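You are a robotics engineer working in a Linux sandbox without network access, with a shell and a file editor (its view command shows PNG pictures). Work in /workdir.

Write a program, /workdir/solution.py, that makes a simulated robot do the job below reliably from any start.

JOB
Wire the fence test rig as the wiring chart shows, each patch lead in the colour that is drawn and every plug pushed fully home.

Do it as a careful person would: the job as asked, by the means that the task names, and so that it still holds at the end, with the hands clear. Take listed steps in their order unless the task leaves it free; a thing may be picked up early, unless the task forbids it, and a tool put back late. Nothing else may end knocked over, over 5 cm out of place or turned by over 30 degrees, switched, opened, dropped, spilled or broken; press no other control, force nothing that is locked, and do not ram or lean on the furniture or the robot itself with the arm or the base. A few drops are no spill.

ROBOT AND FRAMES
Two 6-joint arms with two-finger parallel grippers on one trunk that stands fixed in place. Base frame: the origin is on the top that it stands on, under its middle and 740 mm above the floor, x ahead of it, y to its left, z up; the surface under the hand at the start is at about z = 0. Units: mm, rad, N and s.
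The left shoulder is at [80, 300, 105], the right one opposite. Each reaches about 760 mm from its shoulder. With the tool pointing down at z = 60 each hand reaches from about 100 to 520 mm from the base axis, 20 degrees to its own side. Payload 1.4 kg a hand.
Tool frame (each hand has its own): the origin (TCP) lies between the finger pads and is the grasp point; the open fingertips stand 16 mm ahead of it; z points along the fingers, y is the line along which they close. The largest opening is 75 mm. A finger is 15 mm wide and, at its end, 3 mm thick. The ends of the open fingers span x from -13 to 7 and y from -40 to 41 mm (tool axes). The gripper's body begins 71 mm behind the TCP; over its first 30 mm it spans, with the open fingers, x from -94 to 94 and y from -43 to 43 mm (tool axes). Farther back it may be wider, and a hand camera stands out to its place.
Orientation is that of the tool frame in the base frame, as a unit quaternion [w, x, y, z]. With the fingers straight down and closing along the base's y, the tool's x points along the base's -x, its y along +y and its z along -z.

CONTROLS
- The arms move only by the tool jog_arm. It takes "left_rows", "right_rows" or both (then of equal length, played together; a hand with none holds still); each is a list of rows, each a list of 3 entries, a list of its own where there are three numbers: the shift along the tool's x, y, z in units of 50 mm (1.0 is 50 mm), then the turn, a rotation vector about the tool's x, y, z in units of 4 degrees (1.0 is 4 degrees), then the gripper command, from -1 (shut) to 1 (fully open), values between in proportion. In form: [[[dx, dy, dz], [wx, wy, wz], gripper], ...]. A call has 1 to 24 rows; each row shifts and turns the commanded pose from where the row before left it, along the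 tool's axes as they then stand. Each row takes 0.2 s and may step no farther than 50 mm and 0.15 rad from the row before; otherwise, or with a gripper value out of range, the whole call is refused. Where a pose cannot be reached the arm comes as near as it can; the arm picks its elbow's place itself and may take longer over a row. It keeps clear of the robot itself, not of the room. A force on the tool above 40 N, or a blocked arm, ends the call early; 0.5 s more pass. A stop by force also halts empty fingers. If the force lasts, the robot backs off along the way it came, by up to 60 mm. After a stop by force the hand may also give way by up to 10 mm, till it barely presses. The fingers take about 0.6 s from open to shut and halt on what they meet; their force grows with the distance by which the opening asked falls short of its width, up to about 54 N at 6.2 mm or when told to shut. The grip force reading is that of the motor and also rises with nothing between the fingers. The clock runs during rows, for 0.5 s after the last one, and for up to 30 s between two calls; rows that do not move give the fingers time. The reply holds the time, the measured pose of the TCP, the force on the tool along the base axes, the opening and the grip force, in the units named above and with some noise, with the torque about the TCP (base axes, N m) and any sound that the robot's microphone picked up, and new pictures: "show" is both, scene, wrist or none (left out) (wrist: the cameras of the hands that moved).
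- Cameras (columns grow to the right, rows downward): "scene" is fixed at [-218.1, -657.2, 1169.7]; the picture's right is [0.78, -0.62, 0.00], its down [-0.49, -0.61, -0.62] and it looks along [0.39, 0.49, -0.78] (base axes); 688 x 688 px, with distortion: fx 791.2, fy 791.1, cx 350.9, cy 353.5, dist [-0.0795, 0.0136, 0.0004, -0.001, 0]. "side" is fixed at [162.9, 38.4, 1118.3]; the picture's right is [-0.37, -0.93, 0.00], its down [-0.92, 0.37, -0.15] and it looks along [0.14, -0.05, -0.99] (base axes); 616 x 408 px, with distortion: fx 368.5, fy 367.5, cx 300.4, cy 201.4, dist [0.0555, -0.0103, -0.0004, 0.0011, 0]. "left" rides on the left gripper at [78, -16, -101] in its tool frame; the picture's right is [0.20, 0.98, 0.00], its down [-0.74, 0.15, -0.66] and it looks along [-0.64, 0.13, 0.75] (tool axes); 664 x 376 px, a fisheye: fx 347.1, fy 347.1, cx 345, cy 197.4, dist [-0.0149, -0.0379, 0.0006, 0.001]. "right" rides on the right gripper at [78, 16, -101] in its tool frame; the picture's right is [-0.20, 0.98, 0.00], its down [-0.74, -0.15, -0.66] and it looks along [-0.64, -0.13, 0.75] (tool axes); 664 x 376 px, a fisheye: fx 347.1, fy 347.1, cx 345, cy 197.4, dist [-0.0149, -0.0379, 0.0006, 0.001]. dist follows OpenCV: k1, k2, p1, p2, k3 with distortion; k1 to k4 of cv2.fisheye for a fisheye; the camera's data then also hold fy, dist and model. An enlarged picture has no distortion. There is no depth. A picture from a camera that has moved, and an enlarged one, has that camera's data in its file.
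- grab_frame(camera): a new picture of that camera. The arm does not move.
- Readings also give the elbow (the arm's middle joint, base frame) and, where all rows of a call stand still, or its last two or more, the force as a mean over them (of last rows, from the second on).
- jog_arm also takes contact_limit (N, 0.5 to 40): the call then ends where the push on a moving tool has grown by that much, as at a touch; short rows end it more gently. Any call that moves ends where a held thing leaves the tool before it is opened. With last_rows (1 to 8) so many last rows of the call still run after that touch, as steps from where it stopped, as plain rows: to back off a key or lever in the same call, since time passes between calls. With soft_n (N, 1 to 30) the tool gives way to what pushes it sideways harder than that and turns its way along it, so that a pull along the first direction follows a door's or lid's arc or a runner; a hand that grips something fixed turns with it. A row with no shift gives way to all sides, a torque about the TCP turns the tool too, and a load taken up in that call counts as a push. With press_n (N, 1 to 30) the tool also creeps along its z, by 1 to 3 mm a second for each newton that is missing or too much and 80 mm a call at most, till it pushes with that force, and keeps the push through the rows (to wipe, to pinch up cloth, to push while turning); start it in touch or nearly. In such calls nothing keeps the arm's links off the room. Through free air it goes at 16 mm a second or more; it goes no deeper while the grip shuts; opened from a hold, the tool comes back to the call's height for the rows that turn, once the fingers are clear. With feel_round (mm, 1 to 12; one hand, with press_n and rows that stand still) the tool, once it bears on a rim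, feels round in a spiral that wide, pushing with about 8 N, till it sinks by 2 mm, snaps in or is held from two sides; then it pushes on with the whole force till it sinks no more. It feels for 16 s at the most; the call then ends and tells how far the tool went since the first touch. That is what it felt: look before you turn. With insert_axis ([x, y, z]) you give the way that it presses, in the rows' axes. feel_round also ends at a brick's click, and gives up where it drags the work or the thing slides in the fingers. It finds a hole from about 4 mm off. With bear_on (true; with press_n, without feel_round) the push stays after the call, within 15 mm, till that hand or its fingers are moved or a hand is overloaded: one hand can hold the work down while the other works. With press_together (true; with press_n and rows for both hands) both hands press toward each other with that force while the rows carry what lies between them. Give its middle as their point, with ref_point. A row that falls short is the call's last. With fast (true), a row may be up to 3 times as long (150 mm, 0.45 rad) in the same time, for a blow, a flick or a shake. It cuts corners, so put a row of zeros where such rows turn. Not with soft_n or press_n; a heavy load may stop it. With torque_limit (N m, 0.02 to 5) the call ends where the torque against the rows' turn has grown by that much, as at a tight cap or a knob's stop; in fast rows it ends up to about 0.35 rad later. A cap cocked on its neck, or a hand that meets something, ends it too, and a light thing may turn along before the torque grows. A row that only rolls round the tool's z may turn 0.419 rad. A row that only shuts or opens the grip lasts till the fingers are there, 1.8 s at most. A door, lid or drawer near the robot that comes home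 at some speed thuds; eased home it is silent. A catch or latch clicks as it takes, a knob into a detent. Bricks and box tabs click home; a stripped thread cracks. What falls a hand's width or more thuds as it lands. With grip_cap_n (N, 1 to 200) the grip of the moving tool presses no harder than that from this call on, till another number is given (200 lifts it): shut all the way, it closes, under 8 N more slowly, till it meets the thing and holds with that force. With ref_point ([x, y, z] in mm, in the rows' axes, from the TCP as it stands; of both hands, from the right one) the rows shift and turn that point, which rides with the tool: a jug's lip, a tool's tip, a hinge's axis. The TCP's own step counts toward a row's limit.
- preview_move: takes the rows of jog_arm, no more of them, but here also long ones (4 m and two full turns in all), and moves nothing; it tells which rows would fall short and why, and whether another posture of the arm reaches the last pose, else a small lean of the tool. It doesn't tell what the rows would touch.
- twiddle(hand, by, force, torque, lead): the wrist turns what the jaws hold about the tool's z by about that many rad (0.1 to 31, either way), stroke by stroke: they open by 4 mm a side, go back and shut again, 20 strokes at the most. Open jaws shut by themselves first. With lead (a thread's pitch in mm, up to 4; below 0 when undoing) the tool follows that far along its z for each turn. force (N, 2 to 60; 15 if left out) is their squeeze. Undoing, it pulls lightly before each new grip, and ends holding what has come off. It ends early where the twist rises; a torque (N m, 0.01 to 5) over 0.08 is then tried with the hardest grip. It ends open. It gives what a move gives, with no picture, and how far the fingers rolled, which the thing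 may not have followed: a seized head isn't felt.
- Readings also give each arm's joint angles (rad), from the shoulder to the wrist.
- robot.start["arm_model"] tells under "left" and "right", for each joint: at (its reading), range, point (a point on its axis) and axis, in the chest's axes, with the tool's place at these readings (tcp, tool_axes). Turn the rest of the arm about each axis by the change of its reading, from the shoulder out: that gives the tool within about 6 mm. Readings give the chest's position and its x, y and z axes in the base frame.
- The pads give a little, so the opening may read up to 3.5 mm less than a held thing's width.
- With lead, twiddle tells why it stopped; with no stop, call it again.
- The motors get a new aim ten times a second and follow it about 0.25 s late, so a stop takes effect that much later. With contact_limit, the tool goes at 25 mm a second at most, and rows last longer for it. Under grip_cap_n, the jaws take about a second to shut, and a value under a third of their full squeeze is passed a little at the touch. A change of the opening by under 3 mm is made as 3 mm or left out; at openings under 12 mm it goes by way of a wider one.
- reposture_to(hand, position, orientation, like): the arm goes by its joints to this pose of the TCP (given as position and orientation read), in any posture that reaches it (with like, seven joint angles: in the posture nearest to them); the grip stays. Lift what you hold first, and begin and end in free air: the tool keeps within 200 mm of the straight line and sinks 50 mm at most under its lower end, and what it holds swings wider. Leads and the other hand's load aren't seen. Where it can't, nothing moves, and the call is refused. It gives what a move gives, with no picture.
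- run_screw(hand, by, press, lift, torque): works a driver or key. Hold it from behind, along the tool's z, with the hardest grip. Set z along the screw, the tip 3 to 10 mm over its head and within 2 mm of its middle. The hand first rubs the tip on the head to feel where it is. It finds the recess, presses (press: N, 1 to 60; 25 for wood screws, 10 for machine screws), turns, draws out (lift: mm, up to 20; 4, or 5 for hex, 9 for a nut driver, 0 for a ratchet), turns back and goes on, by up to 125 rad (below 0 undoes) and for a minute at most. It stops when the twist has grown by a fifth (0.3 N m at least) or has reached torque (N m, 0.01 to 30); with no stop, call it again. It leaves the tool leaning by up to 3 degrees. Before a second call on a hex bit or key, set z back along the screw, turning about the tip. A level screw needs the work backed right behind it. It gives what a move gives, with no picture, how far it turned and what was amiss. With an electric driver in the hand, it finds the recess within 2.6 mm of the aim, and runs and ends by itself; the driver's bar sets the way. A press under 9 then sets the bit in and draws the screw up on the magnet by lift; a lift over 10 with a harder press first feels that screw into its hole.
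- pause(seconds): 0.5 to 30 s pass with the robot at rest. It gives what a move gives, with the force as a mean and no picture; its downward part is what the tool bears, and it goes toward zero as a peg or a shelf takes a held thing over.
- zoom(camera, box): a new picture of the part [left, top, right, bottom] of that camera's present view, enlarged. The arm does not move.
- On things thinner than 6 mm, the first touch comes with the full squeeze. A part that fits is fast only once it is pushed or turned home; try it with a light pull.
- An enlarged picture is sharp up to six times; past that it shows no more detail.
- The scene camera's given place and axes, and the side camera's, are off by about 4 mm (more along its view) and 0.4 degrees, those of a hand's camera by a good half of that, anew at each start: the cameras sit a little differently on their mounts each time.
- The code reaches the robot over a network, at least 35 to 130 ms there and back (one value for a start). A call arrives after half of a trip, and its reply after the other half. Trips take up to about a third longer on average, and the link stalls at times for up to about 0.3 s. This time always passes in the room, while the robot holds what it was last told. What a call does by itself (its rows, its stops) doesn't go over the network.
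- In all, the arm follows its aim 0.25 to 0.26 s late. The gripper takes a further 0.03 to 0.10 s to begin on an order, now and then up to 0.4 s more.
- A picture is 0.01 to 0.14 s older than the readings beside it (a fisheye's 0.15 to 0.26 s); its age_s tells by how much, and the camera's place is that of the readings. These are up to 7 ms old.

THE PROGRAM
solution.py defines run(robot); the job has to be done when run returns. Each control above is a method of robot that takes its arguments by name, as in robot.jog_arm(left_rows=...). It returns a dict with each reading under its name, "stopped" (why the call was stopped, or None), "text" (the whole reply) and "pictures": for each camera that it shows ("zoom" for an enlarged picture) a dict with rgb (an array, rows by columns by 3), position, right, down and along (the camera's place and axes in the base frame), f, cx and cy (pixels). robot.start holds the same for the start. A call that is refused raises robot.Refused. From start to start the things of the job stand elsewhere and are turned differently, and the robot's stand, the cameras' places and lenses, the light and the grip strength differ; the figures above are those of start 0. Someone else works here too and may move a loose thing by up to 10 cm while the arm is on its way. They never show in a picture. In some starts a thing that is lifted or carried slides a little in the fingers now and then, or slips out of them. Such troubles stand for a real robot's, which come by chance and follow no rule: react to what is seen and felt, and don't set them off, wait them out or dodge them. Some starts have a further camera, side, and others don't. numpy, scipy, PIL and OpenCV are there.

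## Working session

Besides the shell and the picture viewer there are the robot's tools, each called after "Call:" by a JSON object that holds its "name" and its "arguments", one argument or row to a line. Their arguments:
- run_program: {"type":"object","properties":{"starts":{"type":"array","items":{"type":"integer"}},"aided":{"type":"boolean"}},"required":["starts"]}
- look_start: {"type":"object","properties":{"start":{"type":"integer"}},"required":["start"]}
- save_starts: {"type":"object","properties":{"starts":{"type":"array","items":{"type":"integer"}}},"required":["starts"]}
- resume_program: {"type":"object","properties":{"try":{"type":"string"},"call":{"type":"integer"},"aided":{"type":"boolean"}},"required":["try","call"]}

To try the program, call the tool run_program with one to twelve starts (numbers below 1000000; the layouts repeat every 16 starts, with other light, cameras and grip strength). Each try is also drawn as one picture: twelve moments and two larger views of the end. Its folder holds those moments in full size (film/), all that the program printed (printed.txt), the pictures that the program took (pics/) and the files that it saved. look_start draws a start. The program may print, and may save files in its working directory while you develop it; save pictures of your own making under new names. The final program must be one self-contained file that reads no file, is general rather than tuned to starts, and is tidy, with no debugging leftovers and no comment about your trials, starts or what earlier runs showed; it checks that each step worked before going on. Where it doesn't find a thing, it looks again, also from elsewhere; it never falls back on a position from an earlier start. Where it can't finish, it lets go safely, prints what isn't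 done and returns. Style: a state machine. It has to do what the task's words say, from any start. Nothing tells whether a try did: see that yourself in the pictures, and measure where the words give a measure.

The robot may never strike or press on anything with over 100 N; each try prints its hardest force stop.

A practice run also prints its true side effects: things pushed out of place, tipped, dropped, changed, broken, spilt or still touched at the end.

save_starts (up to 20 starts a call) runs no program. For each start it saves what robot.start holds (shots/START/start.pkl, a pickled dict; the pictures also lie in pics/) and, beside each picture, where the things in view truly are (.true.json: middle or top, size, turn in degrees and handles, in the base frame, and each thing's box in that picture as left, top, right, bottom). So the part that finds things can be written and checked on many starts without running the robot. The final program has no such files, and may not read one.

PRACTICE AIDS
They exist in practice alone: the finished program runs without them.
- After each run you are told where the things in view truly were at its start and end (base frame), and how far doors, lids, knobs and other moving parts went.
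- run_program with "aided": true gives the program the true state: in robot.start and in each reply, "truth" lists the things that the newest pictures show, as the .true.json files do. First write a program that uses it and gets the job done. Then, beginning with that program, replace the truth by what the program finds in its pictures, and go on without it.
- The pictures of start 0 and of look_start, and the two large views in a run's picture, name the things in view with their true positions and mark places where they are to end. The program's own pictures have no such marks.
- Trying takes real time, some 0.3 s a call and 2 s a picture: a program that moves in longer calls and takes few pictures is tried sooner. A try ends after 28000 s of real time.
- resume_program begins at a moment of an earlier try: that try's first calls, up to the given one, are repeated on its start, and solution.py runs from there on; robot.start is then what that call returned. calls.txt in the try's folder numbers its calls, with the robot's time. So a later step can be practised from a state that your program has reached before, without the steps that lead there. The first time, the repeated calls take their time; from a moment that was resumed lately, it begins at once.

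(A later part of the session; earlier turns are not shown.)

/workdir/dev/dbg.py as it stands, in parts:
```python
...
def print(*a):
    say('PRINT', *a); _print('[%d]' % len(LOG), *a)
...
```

Call:
{"name": "run_program", "arguments": {
  "starts": [0,1,2,3,4,5,7,11]
}}

```text
start 0: the program ran to its end; ended at 916 s after 457 calls; force stops 0; side effects: rig red lead4 is still touched; picture: runs/017_start0/film.png
truly, at the start (base frame, mm): red patch lead middle [206.0, 272.0, 3.0]; red plug middle [314.0, 252.0, 7.0], turned -114.0 degrees; red plug middle [294.0, 207.0, 7.0], turned -114.0 degrees; black patch lead middle [282.0, 417.0, 3.0]; black plug middle [393.0, 415.0, 7.0], turned -104.0 degrees; black plug middle [380.0, 366.0, 7.0], turned -104.0 degrees; red patch lead middle [230.0, -12.0, 5.0]; red plug middle [322.0, 47.0, 7.0], turned -68.0 degrees; red plug middle [339.0, 4.0, 7.0], turned -73.0 degrees; black patch lead middle [270.0, 125.0, 3.0]; black plug middle [370.0, 172.0, 7.0], turned -78.0 degrees; black plug middle [381.0, 124.0, 7.0], turned -78.0 degrees; red patch lead middle [252.0, -293.0, 6.0]; red plug middle [349.0, -243.0, 7.0], turned -74.0 degrees; red plug middle [362.0, -284.0, 8.0], turned -77.0 degrees; black patch lead middle [247.0, -49.0, 3.0]
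truly, at the end (base frame, mm): red patch lead middle [322.0, 202.0, 20.0]; red plug middle [414.0, 312.0, 35.0], turned -90.0 degrees; red plug middle [414.0, 90.0, 35.0], turned -90.0 degrees; black patch lead middle [321.0, 167.0, 23.0]; black plug middle [414.0, 278.0, 35.0], turned -90.0 degrees; black plug middle [414.0, 56.0, 35.0], turned -90.0 degrees; red patch lead middle [315.0, 112.0, 20.0]; red plug middle [414.0, 202.0, 35.0], turned -90.0 degrees; red plug middle [414.0, 22.0, 35.0], turned -90.0 degrees; black patch lead middle [297.0, 145.0, 9.0]; black plug middle [414.0, 168.0, 35.0], turned -90.0 degrees; black plug middle [391.0, 120.0, 8.0], turned -82.0 degrees; red patch lead middle [283.0, -121.0, 97.0]; red plug middle [411.0, -48.0, 37.0], turned -85.0 degrees; red plug middle [267.0, -149.0, 25.0], turned -79.0 degrees; black patch lead middle [308.0, -120.0, 18.0]
[328] Got no clean hold of a green plug
[420] aim: the right arm was stopped
[427] survey: the right arm was stopped
[428] survey: the right arm was stopped
[431] survey: the right arm was stopped
[434] survey: the right arm was stopped
[437] survey: the right arm was stopped
[440] survey: the right arm was stopped
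[443] survey: the right arm was stopped
[446] survey: the right arm was stopped
[449] survey: the right arm was stopped
[452] survey: the right arm was stopped
[453] survey: the right arm was stopped
[456] survey: the right arm was stopped
[457] finish: the right arm was stopped

start 1: the program ran to its end; ended at 1683 s after 796 calls; force stops 5, the hardest at 47 N; side effects: rig green lead6 is still touched; picture: runs/017_start1/film.png
truly, at the start (base frame, mm): red patch lead middle [321.0, 219.0, 3.0]; red plug middle [425.0, 256.0, 7.0], turned -84.0 degrees; red plug middle [430.0, 207.0, 7.0], turned -79.0 degrees; black patch lead middle [228.0, 287.0, 3.0]; black plug middle [307.0, 365.0, 7.0], turned -59.0 degrees; black plug middle [333.0, 322.0, 7.0], turned -59.0 degrees; red patch lead middle [283.0, 15.0, 3.0]; red plug middle [385.0, 57.0, 7.0], turned -81.0 degrees; red plug middle [393.0, 8.0, 7.0], turned -81.0 degrees; black patch lead middle [275.0, 145.0, 3.0]; black plug middle [382.0, 170.0, 7.0], turned -89.0 degrees; black plug middle [383.0, 120.0, 7.0], turned -91.0 degrees; red patch lead middle [311.0, -309.0, 3.0]; red plug middle [407.0, -255.0, 7.0], turned -74.0 degrees; red plug middle [421.0, -303.0, 7.0], turned -74.0 degrees; black patch lead middle [287.0, -84.0, 3.0]
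truly, at the end (base frame, mm): red patch lead middle [373.0, 205.0, 19.0]; red plug middle [464.0, 312.0, 35.0], turned -90.0 degrees; red plug middle [464.0, 90.0, 35.0], turned -90.0 degrees; black patch lead middle [372.0, 167.0, 23.0]; black plug middle [464.0, 278.0, 35.0], turned -90.0 degrees; black plug middle [464.0, 56.0, 35.0], turned -89.0 degrees; red patch lead middle [359.0, 106.0, 11.0]; red plug middle [464.0, 202.0, 35.0], turned -90.0 degrees; red plug middle [438.0, -15.0, 8.0], turned -128.0 degrees; black patch lead middle [368.0, 91.0, 19.0]; black plug middle [464.0, 168.0, 35.0], turned -90.0 degrees; black plug middle [464.0, -12.0, 35.0], turned -90.0 degrees; red patch lead middle [302.0, -256.0, 19.0]; red plug middle [329.0, -360.0, 8.0], turned 36.0 degrees; red plug middle [385.0, -250.0, 10.0], turned 97.0 degrees; black patch lead middle [362.0, -96.0, 19.0]
[433] Could not make out a red plug
[451] survey: the right arm was stopped
[452] survey: the right arm was stopped
[455] survey: the right arm was stopped
[456] survey: the right arm was stopped
[457] survey: the right arm was stopped
[458] survey: the right arm was stopped
[459] survey: the right arm was stopped
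[460] survey: the right arm was stopped
[591] Could not make out a red plug
[592] survey: the right arm was stopped
[593] survey: the right arm was stopped
[622] survey: the right arm was stopped
[675] survey: the right arm was stopped
[796] Not wired: BATTERY + to BAT + (red); OUT + to ENERGISER + (red)

start 2: the program ran to its end; ended at 1743 s after 790 calls; force stops 3, the hardest at 46 N; side effects: none; picture: runs/017_start2/film.png
truly, at the start (base frame, mm): red patch lead middle [258.0, 108.0, 4.0]; red plug middle [326.0, 197.0, 7.0], turned -49.0 degrees; red plug middle [356.0, 156.0, 7.0], turned -52.0 degrees; black patch lead middle [273.0, 272.0, 3.0]; black plug middle [373.0, 319.0, 7.0], turned -78.0 degrees; black plug middle [383.0, 270.0, 7.0], turned -78.0 degrees; red patch lead middle [315.0, -26.0, 4.0]; red plug middle [419.0, 14.0, 7.0], turned -81.0 degrees; red plug middle [424.0, -37.0, 7.0], turned -84.0 degrees; black patch lead middle [315.0, 97.0, 3.0]; black plug middle [424.0, 119.0, 7.0], turned -92.0 degrees; black plug middle [422.0, 70.0, 7.0], turned -92.0 degrees; red patch lead middle [303.0, -372.0, 3.0]; red plug middle [390.0, -305.0, 7.0], turned -65.0 degrees; red plug middle [411.0, -350.0, 7.0], turned -65.0 degrees; black patch lead middle [277.0, -88.0, 4.0]
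truly, at the end (base frame, mm): red patch lead middle [373.0, 150.0, 19.0]; red plug middle [464.0, 262.0, 35.0], turned -90.0 degrees; red plug middle [464.0, 40.0, 35.0], turned -90.0 degrees; black patch lead middle [372.0, 116.0, 23.0]; black plug middle [464.0, 228.0, 35.0], turned -90.0 degrees; black plug middle [464.0, 6.0, 35.0], turned -90.0 degrees; red patch lead middle [392.0, 27.0, 25.0]; red plug middle [464.0, 152.0, 35.0], turned -90.0 degrees; red plug middle [464.0, -28.0, 35.0], turned -90.0 degrees; black patch lead middle [366.0, 31.0, 16.0]; black plug middle [464.0, 118.0, 35.0], turned -90.0 degrees; black plug middle [464.0, -62.0, 35.0], turned -90.0 degrees; red patch lead middle [308.0, -401.0, 12.0]; red plug middle [183.0, -474.0, 8.0], turned -49.0 degrees; red plug middle [428.0, -446.0, 8.0], turned 60.0 degrees; black patch lead middle [414.0, -108.0, 28.0]
[290] Could not make out a black plug
[467] Could not make out a red plug
[485] survey: the right arm was stopped
[488] survey: the right arm was stopped
[491] survey: the right arm was stopped
[680] Could not make out a red plug
[688] Could not make out a red plug
[689] survey: the right arm was stopped
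[773] Could not make out a black plug
[783] Could not make out a black plug
[790] Not wired: OUT + to ENERGISER + (red); OUT - to ENERGISER - (black)

start 3: the program ran to its end; ended at 1301 s after 614 calls; force stops 0; side effects: none; picture: runs/017_start3/film.png
truly, at the start (base frame, mm): red patch lead middle [259.0, 262.0, 3.0]; red plug middle [361.0, 303.0, 7.0], turned -81.0 degrees; red plug middle [369.0, 254.0, 7.0], turned -84.0 degrees; black patch lead middle [384.0, 388.0, 3.0]; black plug middle [456.0, 471.0, 7.0], turned -54.0 degrees; black plug middle [485.0, 430.0, 7.0], turned -54.0 degrees; red patch lead middle [321.0, 67.0, 4.0]; red plug middle [429.0, 86.0, 7.0], turned -90.0 degrees; red plug middle [429.0, 36.0, 7.0], turned -90.0 degrees; black patch lead middle [267.0, 187.0, 3.0]; black plug middle [376.0, 204.0, 7.0], turned -97.0 degrees; black plug middle [371.0, 154.0, 7.0], turned -94.0 degrees; red patch lead middle [179.0, -144.0, 3.0]; red plug middle [289.0, -132.0, 7.0], turned -97.0 degrees; red plug middle [283.0, -182.0, 7.0], turned -97.0 degrees; black patch lead middle [227.0, 63.0, 3.0]
truly, at the end (base frame, mm): red patch lead middle [373.0, 251.0, 18.0]; red plug middle [464.0, 362.0, 35.0], turned -90.0 degrees; red plug middle [464.0, 140.0, 35.0], turned -90.0 degrees; black patch lead middle [372.0, 217.0, 20.0]; black plug middle [464.0, 328.0, 35.0], turned -90.0 degrees; black plug middle [464.0, 106.0, 35.0], turned -89.0 degrees; red patch lead middle [423.0, -42.0, 13.0]; red plug middle [466.0, 68.0, 9.0], turned -2.0 degrees; red plug middle [463.0, 2.0, 8.0], turned -5.0 degrees; black patch lead middle [366.0, 128.0, 17.0]; black plug middle [464.0, 218.0, 35.0],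 turned -90.0 degrees; black plug middle [464.0, 38.0, 35.0], turned -90.0 degrees; red patch lead middle [362.0, -73.0, 21.0]; red plug middle [464.0, 4.0, 35.0], turned -90.0 degrees; red plug middle [464.0, -143.0, 35.0], turned -89.0 degrees; black patch lead middle [358.0, -70.0, 18.0]
[614] Not wired: BATTERY + to BAT + (red)

start 4: the program ran to its end; ended at 1348 s after 637 calls; force stops 1, the hardest at 52 N; side effects: none; picture: runs/017_start4/film.png
truly, at the start (base frame, mm): red patch lead middle [287.0, 109.0, 3.0]; red plug middle [392.0, 142.0, 7.0], turned -86.0 degrees; red plug middle [396.0, 92.0, 7.0], turned -86.0 degrees; black patch lead middle [233.0, 267.0, 3.0]; black plug middle [341.0, 248.0, 7.0], turned -113.0 degrees; black plug middle [322.0, 202.0, 7.0], turned -113.0 degrees; red patch lead middle [298.0, -81.0, 3.0]; red plug middle [397.0, -33.0, 7.0], turned -77.0 degrees; red plug middle [408.0, -81.0, 7.0], turned -77.0 degrees; black patch lead middle [304.0, 34.0, 3.0]; black plug middle [412.0, 58.0, 7.0], turned -91.0 degrees; black plug middle [411.0, 8.0, 7.0], turned -91.0 degrees; red patch lead middle [297.0, -343.0, 3.0]; red plug middle [407.0, -356.0, 7.0], turned -110.0 degrees; red plug middle [390.0, -403.0, 7.0], turned -110.0 degrees; black patch lead middle [302.0, -212.0, 3.0]
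truly, at the end (base frame, mm): red patch lead middle [373.0, 102.0, 19.0]; red plug middle [464.0, 212.0, 35.0], turned -90.0 degrees; red plug middle [464.0, -10.0, 35.0], turned -90.0 degrees; black patch lead middle [372.0, 67.0, 20.0]; black plug middle [464.0, 178.0, 35.0], turned -90.0 degrees; black plug middle [464.0, -44.0, 35.0], turned -90.0 degrees; red patch lead middle [183.0, -409.0, 5.0]; red plug middle [119.0, -287.0, 7.0], turned -107.0 degrees; red plug middle [130.0, -551.0, 10.0], turned 13.0 degrees; black patch lead middle [367.0, -34.0, 17.0]; black plug middle [464.0, 68.0, 35.0], turned -90.0 degrees; black plug middle [463.0, -112.0, 35.0], turned -90.0 degrees; red patch lead middle [312.0, -65.0, 12.0]; red plug middle [282.0, 71.0, 8.0], turned -39.0 degrees; red plug middle [464.0, -78.0, 35.0], turned -90.0 degrees; black patch lead middle [370.0, -255.0, 22.0]
[262] survey: the right arm was stopped
[399] Could not make out a red plug
[413] aim: the right arm was stopped
[418] survey: the right arm was stopped
[637] Not wired: BATTERY + to BAT + (red); OUT + to ENERGISER + (red); ENERGISER FENCE to METER FENCE (yellow)

start 5: the program ran to its end; ended at 1284 s after 613 calls; force stops 1, the hardest at 47 N; side effects: none; picture: runs/017_start5/film.png
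truly, at the start (base frame, mm): red patch lead middle [218.0, 160.0, 3.0]; red plug middle [326.0, 185.0, 7.0], turned -90.0 degrees; red plug middle [326.0, 135.0, 7.0], turned -90.0 degrees; black patch lead middle [291.0, 292.0, 3.0]; black plug middle [393.0, 333.0, 7.0], turned -82.0 degrees; black plug middle [401.0, 283.0, 7.0], turned -82.0 degrees; red patch lead middle [279.0, -28.0, 3.0]; red plug middle [388.0, -9.0, 7.0], turned -93.0 degrees; red plug middle [385.0, -59.0, 7.0], turned -93.0 degrees; black patch lead middle [320.0, 83.0, 3.0]; black plug middle [430.0, 88.0, 7.0], turned -101.0 degrees; black plug middle [421.0, 39.0, 7.0], turned -101.0 degrees; red patch lead middle [310.0, -337.0, 3.0]; red plug middle [404.0, -296.0, 7.0], turned -67.0 degrees; red plug middle [424.0, -342.0, 7.0], turned -67.0 degrees; black patch lead middle [287.0, -155.0, 3.0]
truly, at the end (base frame, mm): red patch lead middle [373.0, 151.0, 18.0]; red plug middle [464.0, 262.0, 35.0], turned -90.0 degrees; red plug middle [464.0, 40.0, 35.0], turned -91.0 degrees; black patch lead middle [372.0, 118.0, 20.0]; black plug middle [464.0, 228.0, 35.0], turned -90.0 degrees; black plug middle [464.0, 6.0, 35.0], turned -91.0 degrees; red patch lead middle [417.0, 26.0, 54.0]; red plug middle [464.0, 152.0, 35.0], turned -89.0 degrees; red plug middle [464.0, -28.0, 35.0], turned -90.0 degrees; black patch lead middle [366.0, 33.0, 18.0]; black plug middle [464.0, 118.0, 35.0], turned -90.0 degrees; black plug middle [464.0, -62.0, 35.0], turned -91.0 degrees; red patch lead middle [362.0, -166.0, 20.0]; red plug middle [464.0, -96.0, 35.0], turned -89.0 degrees; red plug middle [464.0, -243.0, 35.0], turned -91.0 degrees; black patch lead middle [267.0, -376.0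, 14.0]
[256] Could not make out a black plug
[468] survey: the right arm was stopped
[479] survey: the right arm was stopped
[480] survey: the right arm was stopped
[613] The rig is wired as the chart shows.

start 7: the program ran to its end; ended at 828 s after 398 calls; force stops 1, the hardest at 44 N; side effects: rig black lead5 is still touched; picture: runs/017_start7/film.png
truly, at the start (base frame, mm): red patch lead middle [190.0, 301.0, 4.0]; red plug middle [286.0, 351.0, 7.0], turned -76.0 degrees; red plug middle [302.0, 306.0, 8.0], turned -78.0 degrees; black patch lead middle [294.0, 377.0, 3.0]; black plug middle [383.0, 356.0, 7.0], turned -90.0 degrees; black plug middle [383.0, 306.0, 7.0], turned -90.0 degrees; red patch lead middle [254.0, 128.0, 3.0]; red plug middle [364.0, 141.0, 7.0], turned -96.0 degrees; red plug middle [358.0, 92.0, 7.0], turned -96.0 degrees; black patch lead middle [184.0, 270.0, 4.0]; black plug middle [310.0, 249.0, 7.0], turned -108.0 degrees; black plug middle [245.0, 193.0, 8.0], turned -117.0 degrees; red patch lead middle [211.0, -146.0, 4.0]; red plug middle [319.0, -162.0, 8.0], turned -109.0 degrees; red plug middle [302.0, -210.0, 7.0], turned -114.0 degrees; black patch lead middle [265.0, 39.0, 3.0]
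truly, at the end (base frame, mm): red patch lead middle [333.0, 298.0, 24.0]; red plug middle [285.0, 251.0, 13.0], turned 103.0 degrees; red plug middle [413.0, 412.0, 35.0], turned 90.0 degrees; black patch lead middle [327.0, 273.0, 21.0]; black plug middle [414.0, 378.0, 35.0], turned -89.0 degrees; black plug middle [414.0, 156.0, 35.0], turned -90.0 degrees; red patch lead middle [321.0, 202.0, 15.0]; red plug middle [414.0, 302.0, 35.0], turned -90.0 degrees; red plug middle [406.0, 71.0, 8.0], turned -135.0 degrees; black patch lead middle [316.0, 176.0, 16.0]; black plug middle [414.0, 268.0, 35.0], turned -90.0 degrees; black plug middle [414.0, 88.0, 35.0], turned -90.0 degrees; red patch lead middle [216.0, -73.0, 3.0]; red plug middle [312.0, 47.0, 8.0], turned -55.0 degrees; red plug middle [293.0, -204.0, 8.0], turned -130.0 degrees; black patch lead middle [295.0, -107.0, 99.0]
[298] Could not make out a red plug
[306] Could not make out a red plug
[314] Could not make out a red plug
[346] Could not make out a red plug
[381] survey: the right arm was stopped
[384] survey: the right arm was stopped
[387] survey: the right arm was stopped
[388] survey: the right arm was stopped
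[389] survey: the right arm was stopped
[390] survey: the right arm was stopped
[391] survey: the right arm was stopped
[392] survey: the right arm was stopped
[393] survey: the right arm was stopped
[394] survey: the right arm was stopped
[395] survey: the right arm was stopped
[396] survey: the right arm was stopped
[397] survey: the right arm was stopped
[398] finish: the right arm was stopped

start 11: the program ran to its end; ended at 999 s after 476 calls; force stops 0; side effects: rig yellow lead7 b is still touched; rig red lead4 is still touched; picture: runs/017_start11/film.png
truly, at the start (base frame, mm): red patch lead middle [249.0, 120.0, 6.0]; red plug middle [357.0, 144.0, 7.0], turned -87.0 degrees; red plug middle [354.0, 118.0, 7.0], turned -76.0 degrees; black patch lead middle [253.0, 185.0, 3.0]; black plug middle [342.0, 250.0, 7.0], turned -67.0 degrees; black plug middle [361.0, 204.0, 7.0], turned -68.0 degrees; red patch lead middle [301.0, -88.0, 3.0]; red plug middle [408.0, -60.0, 7.0], turned -89.0 degrees; red plug middle [409.0, -110.0, 7.0], turned -89.0 degrees; black patch lead middle [233.0, 52.0, 4.0]; black plug middle [341.0, 54.0, 7.0], turned -104.0 degrees; black plug middle [335.0, 4.0, 8.0], turned -101.0 degrees; red patch lead middle [308.0, -372.0, 3.0]; red plug middle [418.0, -367.0, 7.0], turned -99.0 degrees; red plug middle [409.0, -415.0, 7.0], turned -100.0 degrees; black patch lead middle [276.0, -163.0, 3.0]
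truly, at the end (base frame, mm): red patch lead middle [373.0, 93.0, 19.0]; red plug middle [464.0, 212.0, 35.0], turned -89.0 degrees; red plug middle [464.0, -10.0, 35.0], turned -90.0 degrees; black patch lead middle [374.0, 72.0, 24.0]; black plug middle [464.0, 178.0, 35.0], turned -89.0 degrees; black plug middle [464.0, -44.0, 35.0], turned -89.0 degrees; red patch lead middle [364.0, 4.0, 11.0]; red plug middle [463.0, 102.0, 35.0], turned -89.0 degrees; red plug middle [445.0, -121.0, 8.0], turned -130.0 degrees; black patch lead middle [367.0, -11.0, 21.0]; black plug middle [464.0, 68.0, 35.0], turned -90.0 degrees; black plug middle [464.0, -112.0, 35.0], turned -91.0 degrees; red patch lead middle [380.0, -236.0, 92.0]; red plug middle [462.0, -150.0, 38.0], turned -72.0 degrees; red plug middle [464.0, -293.0, 36.0], turned -92.0 degrees; black patch lead middle [358.0, -218.0, 18.0]
[184] Could not make out a black plug
[443] Could not make out a yellow plug
[463] survey: the right arm was stopped
[464] survey: the right arm was stopped
[465] survey: the right arm was stopped
[466] survey: the right arm was stopped
[467] survey: the right arm was stopped
[468] survey: the right arm was stopped
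[469] survey: the right arm was stopped
[470] survey: the right arm was stopped
[471] survey: the right arm was stopped
[472] survey: the right arm was stopped
[473] survey: the right arm was stopped
[474] survey: the right arm was stopped
[475] survey: the right arm was stopped
[476] finish: the right arm was stopped
```

```bash
cd /workdir; cat > dev/n.sh <<'E'
#!/bin/bash
# brief notes
grep -h "MOVE\|PRINT\|STOP\|real \|press ->\|seek -> AIM\|aim -> [ALR]\|release -> P" /workdir/runs/$1/notes.txt | grep -v "press -> RELEASE" | sed 's/choose -> INSPECT //; s/cpu=[0-9.]* calls=[0-9]* //; s/; the commanded pose is now the measured one//' | cut -c1-170
E
chmod +x dev/n.sh; dev/n.sh 017_start0; dev/n.sh 017_start11; ls runs/017_start0/film
```

```text
[70] t=139 MOVE 1: left red end 0 u=60 hd=-24 -> SOLAR + 
[94] t=190 MOVE 2: left red end 1 u=112 hd=-54 -> PV + 
[116] t=237 MOVE 3: left red end 0 u=267 hd=22 -> BATTERY + 
[140] t=290 MOVE 4: left red end 1 u=305 hd=-51 -> BAT + 
[164] t=337 MOVE 5: left black end 0 u=139 hd=13 -> BATTERY - 
[186] t=381 MOVE 6: left black end 1 u=-52 hd=-17 -> PV - spot u=79 tilt 0.7 False
[204] t=418 MOVE 7: left black end 0 u=-97 hd=30 -> SOLAR - 
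[228] t=471 MOVE 8: left black end 1 u=83 hd=-9 -> PV - 
[252] t=519 MOVE 9: right black end 1 u=409 hd=-8 -> ENERGISER - 
[275] t=569 MOVE 10: right black end 0 u=360 hd=22 -> OUT - 
[297] t=615 MOVE 11: right green end 1 u=708 hd=-36 -> METER EARTH 
[319] t=661 MOVE 12: right green end 0 u=672 hd=-35 -> ENERGISER EARTH 
[328] PRINT Got no clean hold of a green plug
[333] t=689 MOVE 13: right red end 0 u=557 hd=16 -> OUT + 
[357] t=737 MOVE 14: right red end 1 u=585 hd=-51 -> ENERGISER + 
[382] t=792 MOVE 15: right green end 0 u=650 hd=-20 -> ENERGISER EARTH 
[404] t=838 MOVE 16: right yellow end 1 u=482 hd=-15 -> METER FENCE 
[415] aim -> AIM t=862 tip [-12.7  45.3   3.7]
[419] aim -> AIM t=867 tip [-13.3  38.    3.1]
[420] STOP stopped in row 3 (right hand): the arm was blocked []
[420] PRINT aim: the right arm was stopped
[427] STOP None ['right hand out of reach, approached as far as the arm canrow 3 (row 3: joint 4 at its end (1 is at the shoulder); short by 22.0 mm and 0.035 rad)']
[427] PRINT survey: the right arm was stopped
[428] STOP None ['right hand out of reach, approached as far as the arm canrow 1 (row 1: joint 4 at its end (1 is at the shoulder); short by 28.0 mm and 0.07 rad)']
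[428] PRINT survey: the right arm was stopped
[431] STOP None ['right hand out of reach, approached as far as the arm canrow 3 (row 3: joint 4 at its end (1 is at the shoulder); short by 7.0 mm and 0.017 rad)']
[431] PRINT survey: the right arm was stopped
[434] STOP None ['right hand out of reach, approached as far as the arm canrow 1 (row 1: joint 4 at its end (1 is at the shoulder); short by 8.0 mm and 0.017 rad)']
[434] PRINT survey: the right arm was stopped
[437] STOP None ['right hand out of reach, approached as far as the arm canrow 2 (row 2: joint 4 at its end (1 is at the shoulder); short by 15.0 mm and 0.035 rad)']
[437] PRINT survey: the right arm was stopped
[440] STOP None ['right hand out of reach, approached as far as the arm canrow 3 (row 3: joint 4 at its end (1 is at the shoulder); short by 18.0 mm and 0.035 rad)']
[440] PRINT survey: the right arm was stopped
[443] STOP None ['right hand out of reach, approached as far as the arm canrow 1 (row 1: joint 4 at its end (1 is at the shoulder); short by 16.0 mm and 0.035 rad)']
[443] PRINT survey: the right arm was stopped
[446] STOP None ['right hand out of reach, approached as far as the arm canrow 4 (row 4: joint 4 at its end (1 is at the shoulder); short by 18.0 mm and 0.035 rad)']
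[446] PRINT survey: the right arm was stopped
[449] STOP None ['right hand out of reach, approached as far as the arm canrow 1 (row 1: joint 4 at its end (1 is at the shoulder); short by 16.0 mm and 0.035 rad)']
[449] PRINT survey: the right arm was stopped
[452] STOP None ['right hand out of reach, approached as far as the arm canrow 4 (row 4: joint 4 at its end (1 is at the shoulder); short by 18.0 mm and 0.052 rad)']
[452] PRINT survey: the right arm was stopped
[453] STOP None ['right hand out of reach, approached as far as the arm canrow 2 (row 2: joint 4 at its end (1 is at the shoulder); short by 11.0 mm and 0.035 rad)']
[453] PRINT survey: the right arm was stopped
[456] STOP None ['right hand out of reach, approached as far as the arm canrow 4 (row 4: joint 4 at its end (1 is at the shoulder); short by 19.0 mm and 0.052 rad)']
[456] PRINT survey: the right arm was stopped
[457] STOP None ['right hand out of reach, approached as far as the arm canrow 1 (row 1: joint 4 at its end (1 is at the shoulder); short by 8.0 mm and 0.017 rad)']
[457] PRINT finish: the right arm was stopped
[457] real 1421 s
[64] t=132 MOVE 1: right green end 0 u=671 hd=38 -> ENERGISER EARTH 
[89] t=186 MOVE 2: right green end 1 u=713 hd=-56 -> METER EARTH 
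[111] t=235 MOVE 3: right black end 0 u=369 hd=-7 -> OUT - 
[133] t=282 MOVE 4: right black end 1 u=448 hd=-15 -> ENERGISER - 
[155] t=328 MOVE 5: left black end 0 u=157 hd=-10 -> BATTERY - 
[178] t=378 MOVE 6: right black end 1 u=245 hd=127 -> BAT - spot u=300 tilt 0.0 False
[184] PRINT Could not make out a black plug
[190] t=410 MOVE 7: right black end 1 u=251 hd=-29 -> BAT - 
[214] t=459 MOVE 8: left red end 0 u=275 hd=1 -> BATTERY + 
[239] t=511 MOVE 9: left red end 1 u=94 hd=60 -> PV + 
[263] t=560 MOVE 10: left red end 0 u=62 hd=58 -> SOLAR + 
[287] t=615 MOVE 11: left black end 1 u=10 hd=24 -> PV - spot u=179 tilt 0.7 False
[304] t=648 MOVE 12: left black end 0 u=2 hd=29 -> SOLAR - 
[328] t=695 MOVE 13: left black end 1 u=194 hd=-91 -> PV - 
[339] aim -> AIM t=719 tip [-15.3   3.5   6. ]
[339] aim -> LAY_DOWN t=719 tip [-15.3   3.5   6. ]
[349] t=740 MOVE 14: left black end 1 u=252 hd=-45 -> PV - 
[373] t=790 MOVE 15: right red end 0 u=579 hd=-6 -> OUT + spot u=426 tilt 0.7 False
[391] t=834 MOVE 16: right red end 1 u=641 hd=-1 -> ENERGISER + 
[415] t=886 MOVE 17: right red end 0 u=419 hd=8 -> OUT + 
[439] t=933 MOVE 18: right yellow end 1 u=463 hd=37 -> METER FENCE 
[443] PRINT Could not make out a yellow plug
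[447] t=953 MOVE 19: right yellow end 0 u=503 hd=1 -> ENERGISER FENCE spot u=426 tilt 0.7 False
[463] STOP None ['right hand out of reach, approached as far as the arm canrow 1 (row 1: joint 4 at its end (1 is at the shoulder); short by 23.0 mm and 0.052 rad)']
[463] PRINT survey: the right arm was stopped
[464] STOP None ['right hand out of reach, approached as far as the arm canrow 1 (row 1: joint 4 at its end (1 is at the shoulder); short by 6.0 mm and 0.035 rad)']
[464] PRINT survey: the right arm was stopped
[465] STOP None ['right hand out of reach, approached as far as the arm canrow 1 (row 1: joint 4 at its end (1 is at the shoulder); short by 6.0 mm and 0.035 rad)']
[465] PRINT survey: the right arm was stopped
[466] STOP None ['right hand out of reach, approached as far as the arm canrow 1 (row 1: joint 4 at its end (1 is at the shoulder); short by 6.0 mm and 0.035 rad)']
[466] PRINT survey: the right arm was stopped
[467] STOP None ['right hand out of reach, approached as far as the arm canrow 1 (row 1: joint 4 at its end (1 is at the shoulder); short by 6.0 mm and 0.035 rad)']
[467] PRINT survey: the right arm was stopped
[468] STOP None ['right hand out of reach, approached as far as the arm canrow 1 (row 1: joint 4 at its end (1 is at the shoulder); short by 6.0 mm and 0.035 rad)']
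[468] PRINT survey: the right arm was stopped
[469] STOP None ['right hand out of reach, approached as far as the arm canrow 1 (row 1: joint 4 at its end (1 is at the shoulder); short by 6.0 mm and 0.035 rad)']
[469] PRINT survey: the right arm was stopped
[470] STOP None ['right hand out of reach, approached as far as the arm canrow 1 (row 1: joint 4 at its end (1 is at the shoulder); short by 6.0 mm and 0.035 rad)']
[470] PRINT survey: the right arm was stopped
[471] STOP None ['right hand out of reach, approached as far as the arm canrow 1 (row 1: joint 4 at its end (1 is at the shoulder); short by 6.0 mm and 0.035 rad)']
[471] PRINT survey: the right arm was stopped
[472] STOP None ['right hand out of reach, approached as far as the arm canrow 1 (row 1: joint 4 at its end (1 is at the shoulder); short by 8.0 mm and 0.035 rad)']
[472] PRINT survey: the right arm was stopped
[473] STOP None ['right hand out of reach, approached as far as the arm canrow 1 (row 1: joint 4 at its end (1 is at the shoulder); short by 7.0 mm and 0.035 rad)']
[473] PRINT survey: the right arm was stopped
[474] STOP None ['right hand out of reach, approached as far as the arm canrow 1 (row 1: joint 4 at its end (1 is at the shoulder); short by 7.0 mm and 0.035 rad)']
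[474] PRINT survey: the right arm was stopped
[475] STOP None ['right hand out of reach, approached as far as the arm canrow 1 (row 1: joint 4 at its end (1 is at the shoulder); short by 8.0 mm and 0.052 rad)']
[475] PRINT survey: the right arm was stopped
[476] STOP None ['right hand out of reach, approached as far as the arm canrow 1 (row 1: joint 4 at its end (1 is at the shoulder); short by 8.0 mm and 0.035 rad)']
[476] PRINT finish: the right arm was stopped
[476] real 1572 s
00_0s.png
01_38s.png
02_63s.png
03_112s.png
04_167s.png
05_212s.png
06_301s.png
07_376s.png
08_519s.png
09_719s.png
10_799s.png
11_916s.png
```

View /workdir/runs/017_start0/film.png

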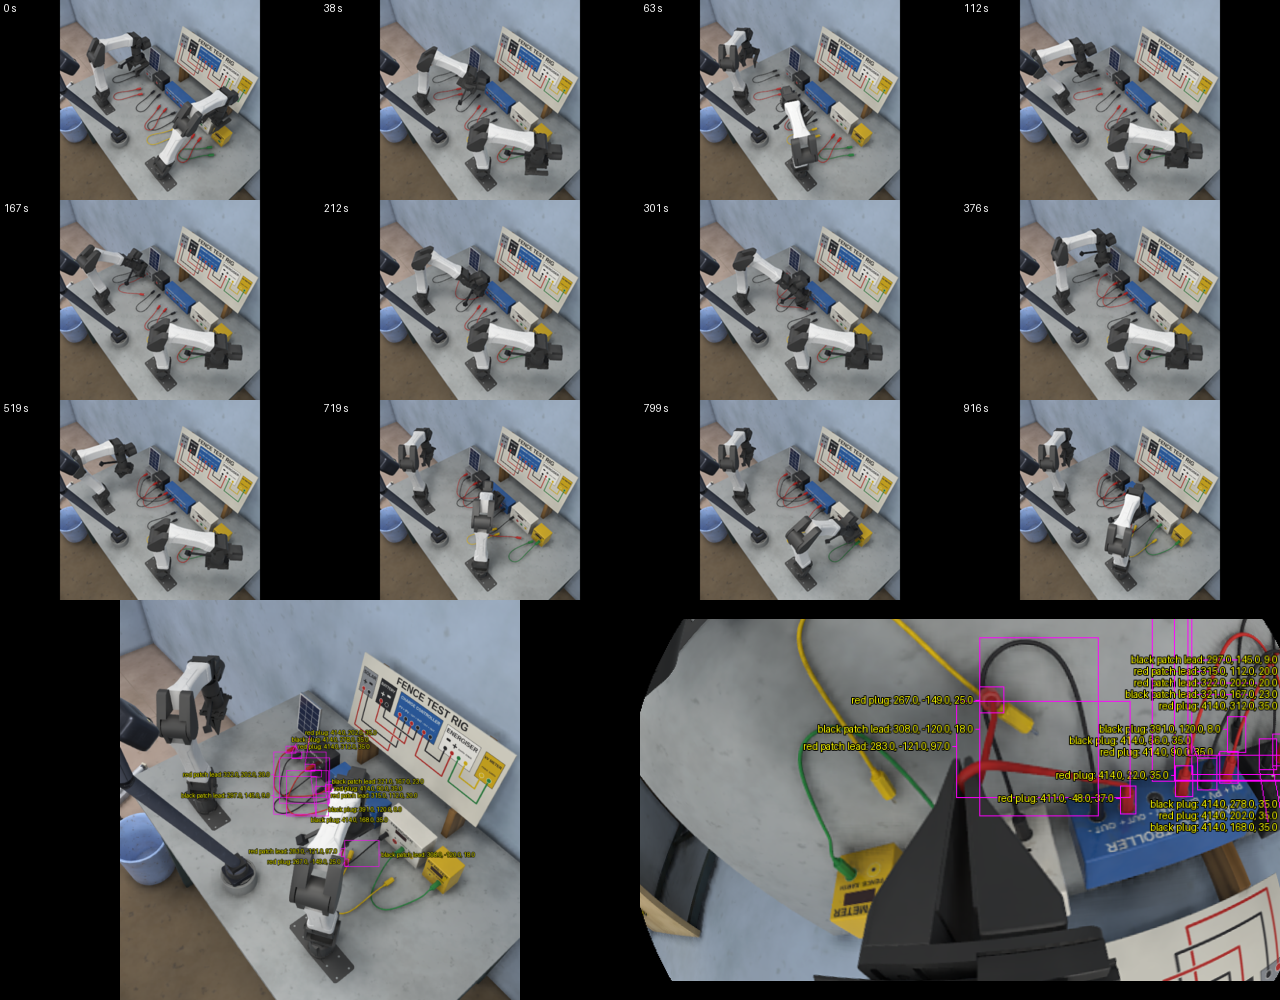

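```bash
cd /workdir; cat > dev/tops.py <<'E'
import sys,glob,cv2,numpy as np
run=sys.argv[1]; a,b=int(sys.argv[2]),int(sys.argv[3]); x0,x1=(int(sys.argv[4]),int(sys.argv[5])) if len(sys.argv)>4 else (100,1250)
fs=[f for f in sorted(glob.glob('/workdir/runs/%s/top_*.jpg'%run)) if f[-8:-4].isdigit() and a<=int(f[-8:-4])<=b]
ims=[]
for f in fs:
    im=cv2.imread(f); t=im[5:28,:190].copy(); im=im[60:470,x0:x1].copy(); im[:23,:190]=t; ims.append(im)
n=max(1,1800//(x1-x0))
while len(ims)%n: ims.append(ims[0]*0)
cv2.imwrite('/workdir/v/a.jpg',np.vstack([np.hstack(ims[i:i+n]) for i in range(0,len(ims),n)]),[cv2.IMWRITE_JPEG_QUALITY,90]); print(len(fs))
E
python dev/tops.py 017_start0 290 410 650 1200
```

```text
6
```

View /workdir/v/a.jpg

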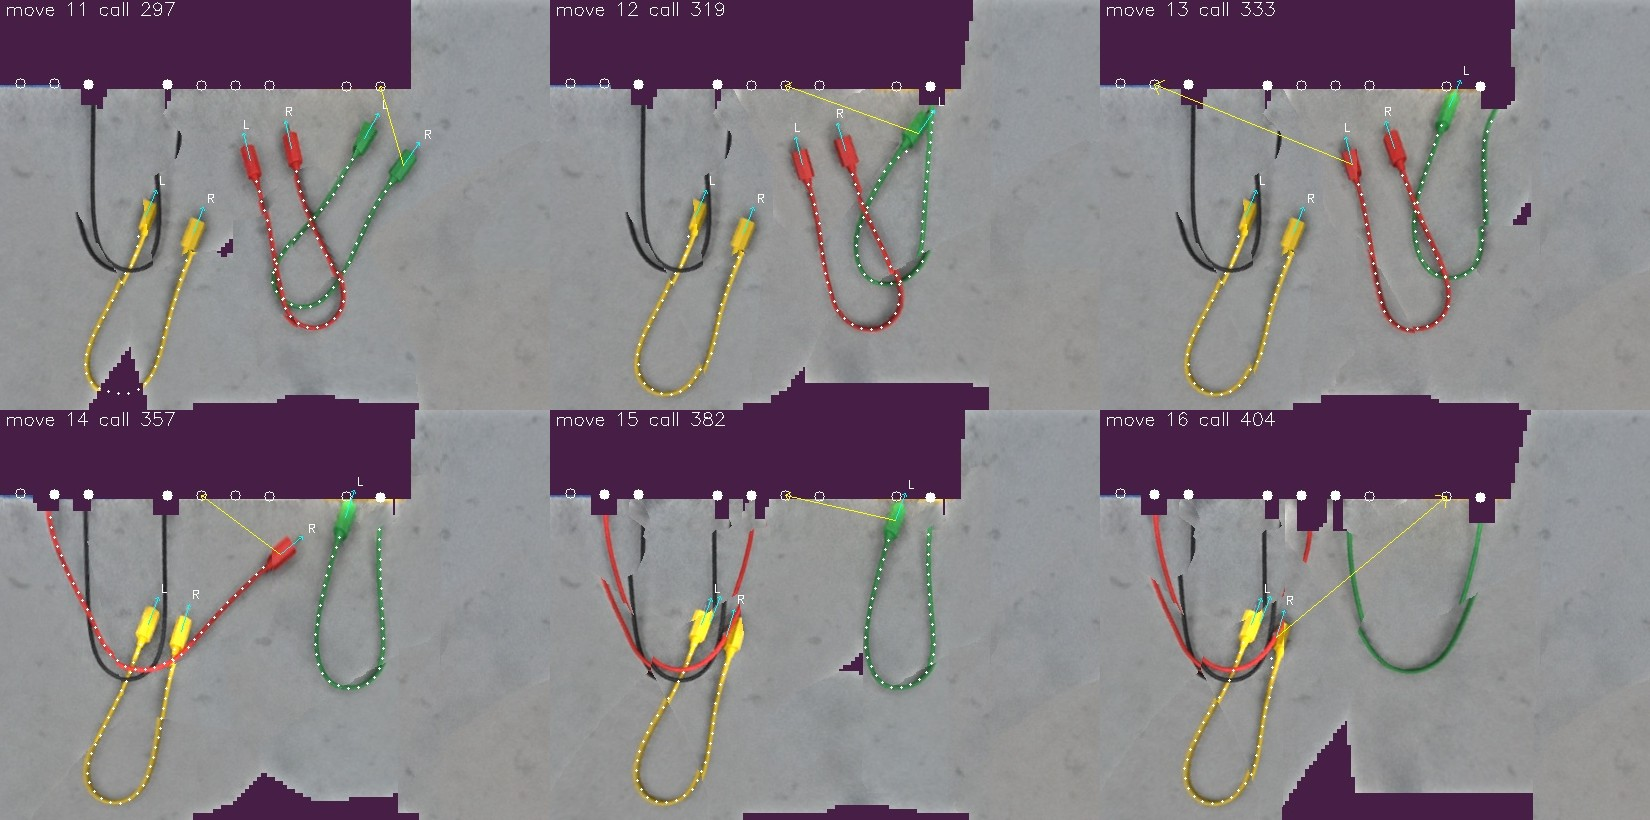

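```bash
cd /workdir; sed -i 's/| cut -c1-170/| grep -v "out of reach\\|survey: the" | cut -c1-150/' dev/n.sh; for s in 3 5 ; do echo == $s; dev/n.sh 017_start$s; done; python dev/tops.py 017_start3 0 420 200 1100
```

```text
== 3
[67] t=136 MOVE 1: right green end 0 u=655 hd=33 -> ENERGISER EARTH 
[92] t=193 MOVE 2: right green end 1 u=698 hd=-47 -> METER EARTH 
[114] t=242 MOVE 3: right yellow end 1 u=506 hd=34 -> METER FENCE 
[136] t=290 MOVE 4: right yellow end 0 u=461 hd=37 -> ENERGISER FENCE 
[158] t=338 MOVE 5: right black end 1 u=334 hd=-0 -> ENERGISER - 
[182] t=385 MOVE 6: right black end 0 u=351 hd=47 -> OUT - 
[206] t=433 MOVE 7: left black end 0 u=155 hd=-7 -> BATTERY - 
[229] t=483 MOVE 8: left black end 1 u=228 hd=-33 -> BAT - 
[253] t=529 MOVE 9: left red end 0 u=56 hd=13 -> SOLAR + 
[275] t=576 MOVE 10: left red end 1 u=119 hd=-39 -> PV + 
[299] t=628 MOVE 11: right red end 0 u=479 hd=14 -> OUT + 
[324] t=680 MOVE 12: right red end 1 u=577 hd=-60 -> ENERGISER + 
[335] aim -> AIM t=705 tip [-11.   -4.2   3.1]
[405] t=844 MOVE 13: left black end 0 u=-109 hd=37 -> SOLAR - spot u=-106 tilt 0.7 False
[420] t=876 MOVE 14: left black end 1 u=-62 hd=24 -> PV - spot u=114 tilt 0.7 False
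[437] t=911 MOVE 15: left black end 0 u=-116 hd=52 -> SOLAR - 
[459] t=958 MOVE 16: left black end 1 u=119 hd=-26 -> PV - 
[614] PRINT Not wired: BATTERY + to BAT + (red)
[614] real 1835 s
== 5
[63] t=128 MOVE 1: left red end 0 u=272 hd=-2 -> BATTERY + 
[89] t=184 MOVE 2: right red end 1 u=318 hd=-52 -> BAT + 
[115] t=246 MOVE 3: left black end 0 u=173 hd=-7 -> BATTERY - 
[137] t=288 MOVE 4: right black end 1 u=225 hd=-0 -> BAT - 
[163] t=348 MOVE 5: left red end 0 u=79 hd=1 -> SOLAR + 
[185] t=393 MOVE 6: left red end 1 u=145 hd=-61 -> PV + 
[210] t=444 MOVE 7: left black end 1 u=-20 hd=9 -> PV - spot u=144 tilt 0.7 False
[228] t=481 MOVE 8: left black end 0 u=-17 hd=21 -> SOLAR - 
[250] t=527 MOVE 9: right black end 1 u=133 hd=91 -> PV - 
[256] PRINT Could not make out a black plug
[262] t=561 MOVE 10: left black end 1 u=149 hd=-75 -> PV - 
[278] seek -> AIM t=599 tip [-11.6   1.2  -8.8]
[286] seek -> AIM t=615 tip [-11.3  -3.5  -4.2]
[303] t=643 MOVE 11: right black end 0 u=369 hd=15 -> OUT - 
[329] t=700 MOVE 12: right black end 1 u=434 hd=0 -> ENERGISER - 
[355] t=757 MOVE 13: right red end 0 u=559 hd=24 -> OUT + 
[383] t=819 MOVE 14: right red end 1 u=571 hd=-39 -> ENERGISER + 
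[409] t=876 MOVE 15: right green end 1 u=689 hd=-4 -> METER EARTH 
[432] t=922 MOVE 16: right green end 0 u=598 hd=42 -> ENERGISER EARTH 
[456] t=968 MOVE 17: right yellow end 0 u=469 hd=0 -> ENERGISER FENCE spot u=432 tilt 0.7 False
[468] STOP stopped in row 9 (right hand): the force on the tool passed its limit at 47 N (the readings are from after the stop) []
[499] t=1060 MOVE 18: right yellow end 0 u=433 hd=14 -> ENERGISER FENCE spot u=409 tilt 0.7 False
[520] t=1100 MOVE 19: right yellow end 0 u=406 hd=20 -> ENERGISER FENCE spot u=482 tilt 0.7 False
[550] t=1158 MOVE 20: right yellow end 1 u=507 hd=19 -> METER FENCE 
[574] t=1202 MOVE 21: right yellow end 0 u=471 hd=62 -> ENERGISER FENCE 
[581] aim -> LAY_DOWN t=1216 tip [-124.4  128.2  -27.4]
[590] t=1237 MOVE 22: right yellow end 0 u=474 hd=53 -> ENERGISER FENCE 
[613] PRINT The rig is wired as the chart shows.
[613] real 2053 s
16
```

View /workdir/v/a.jpg

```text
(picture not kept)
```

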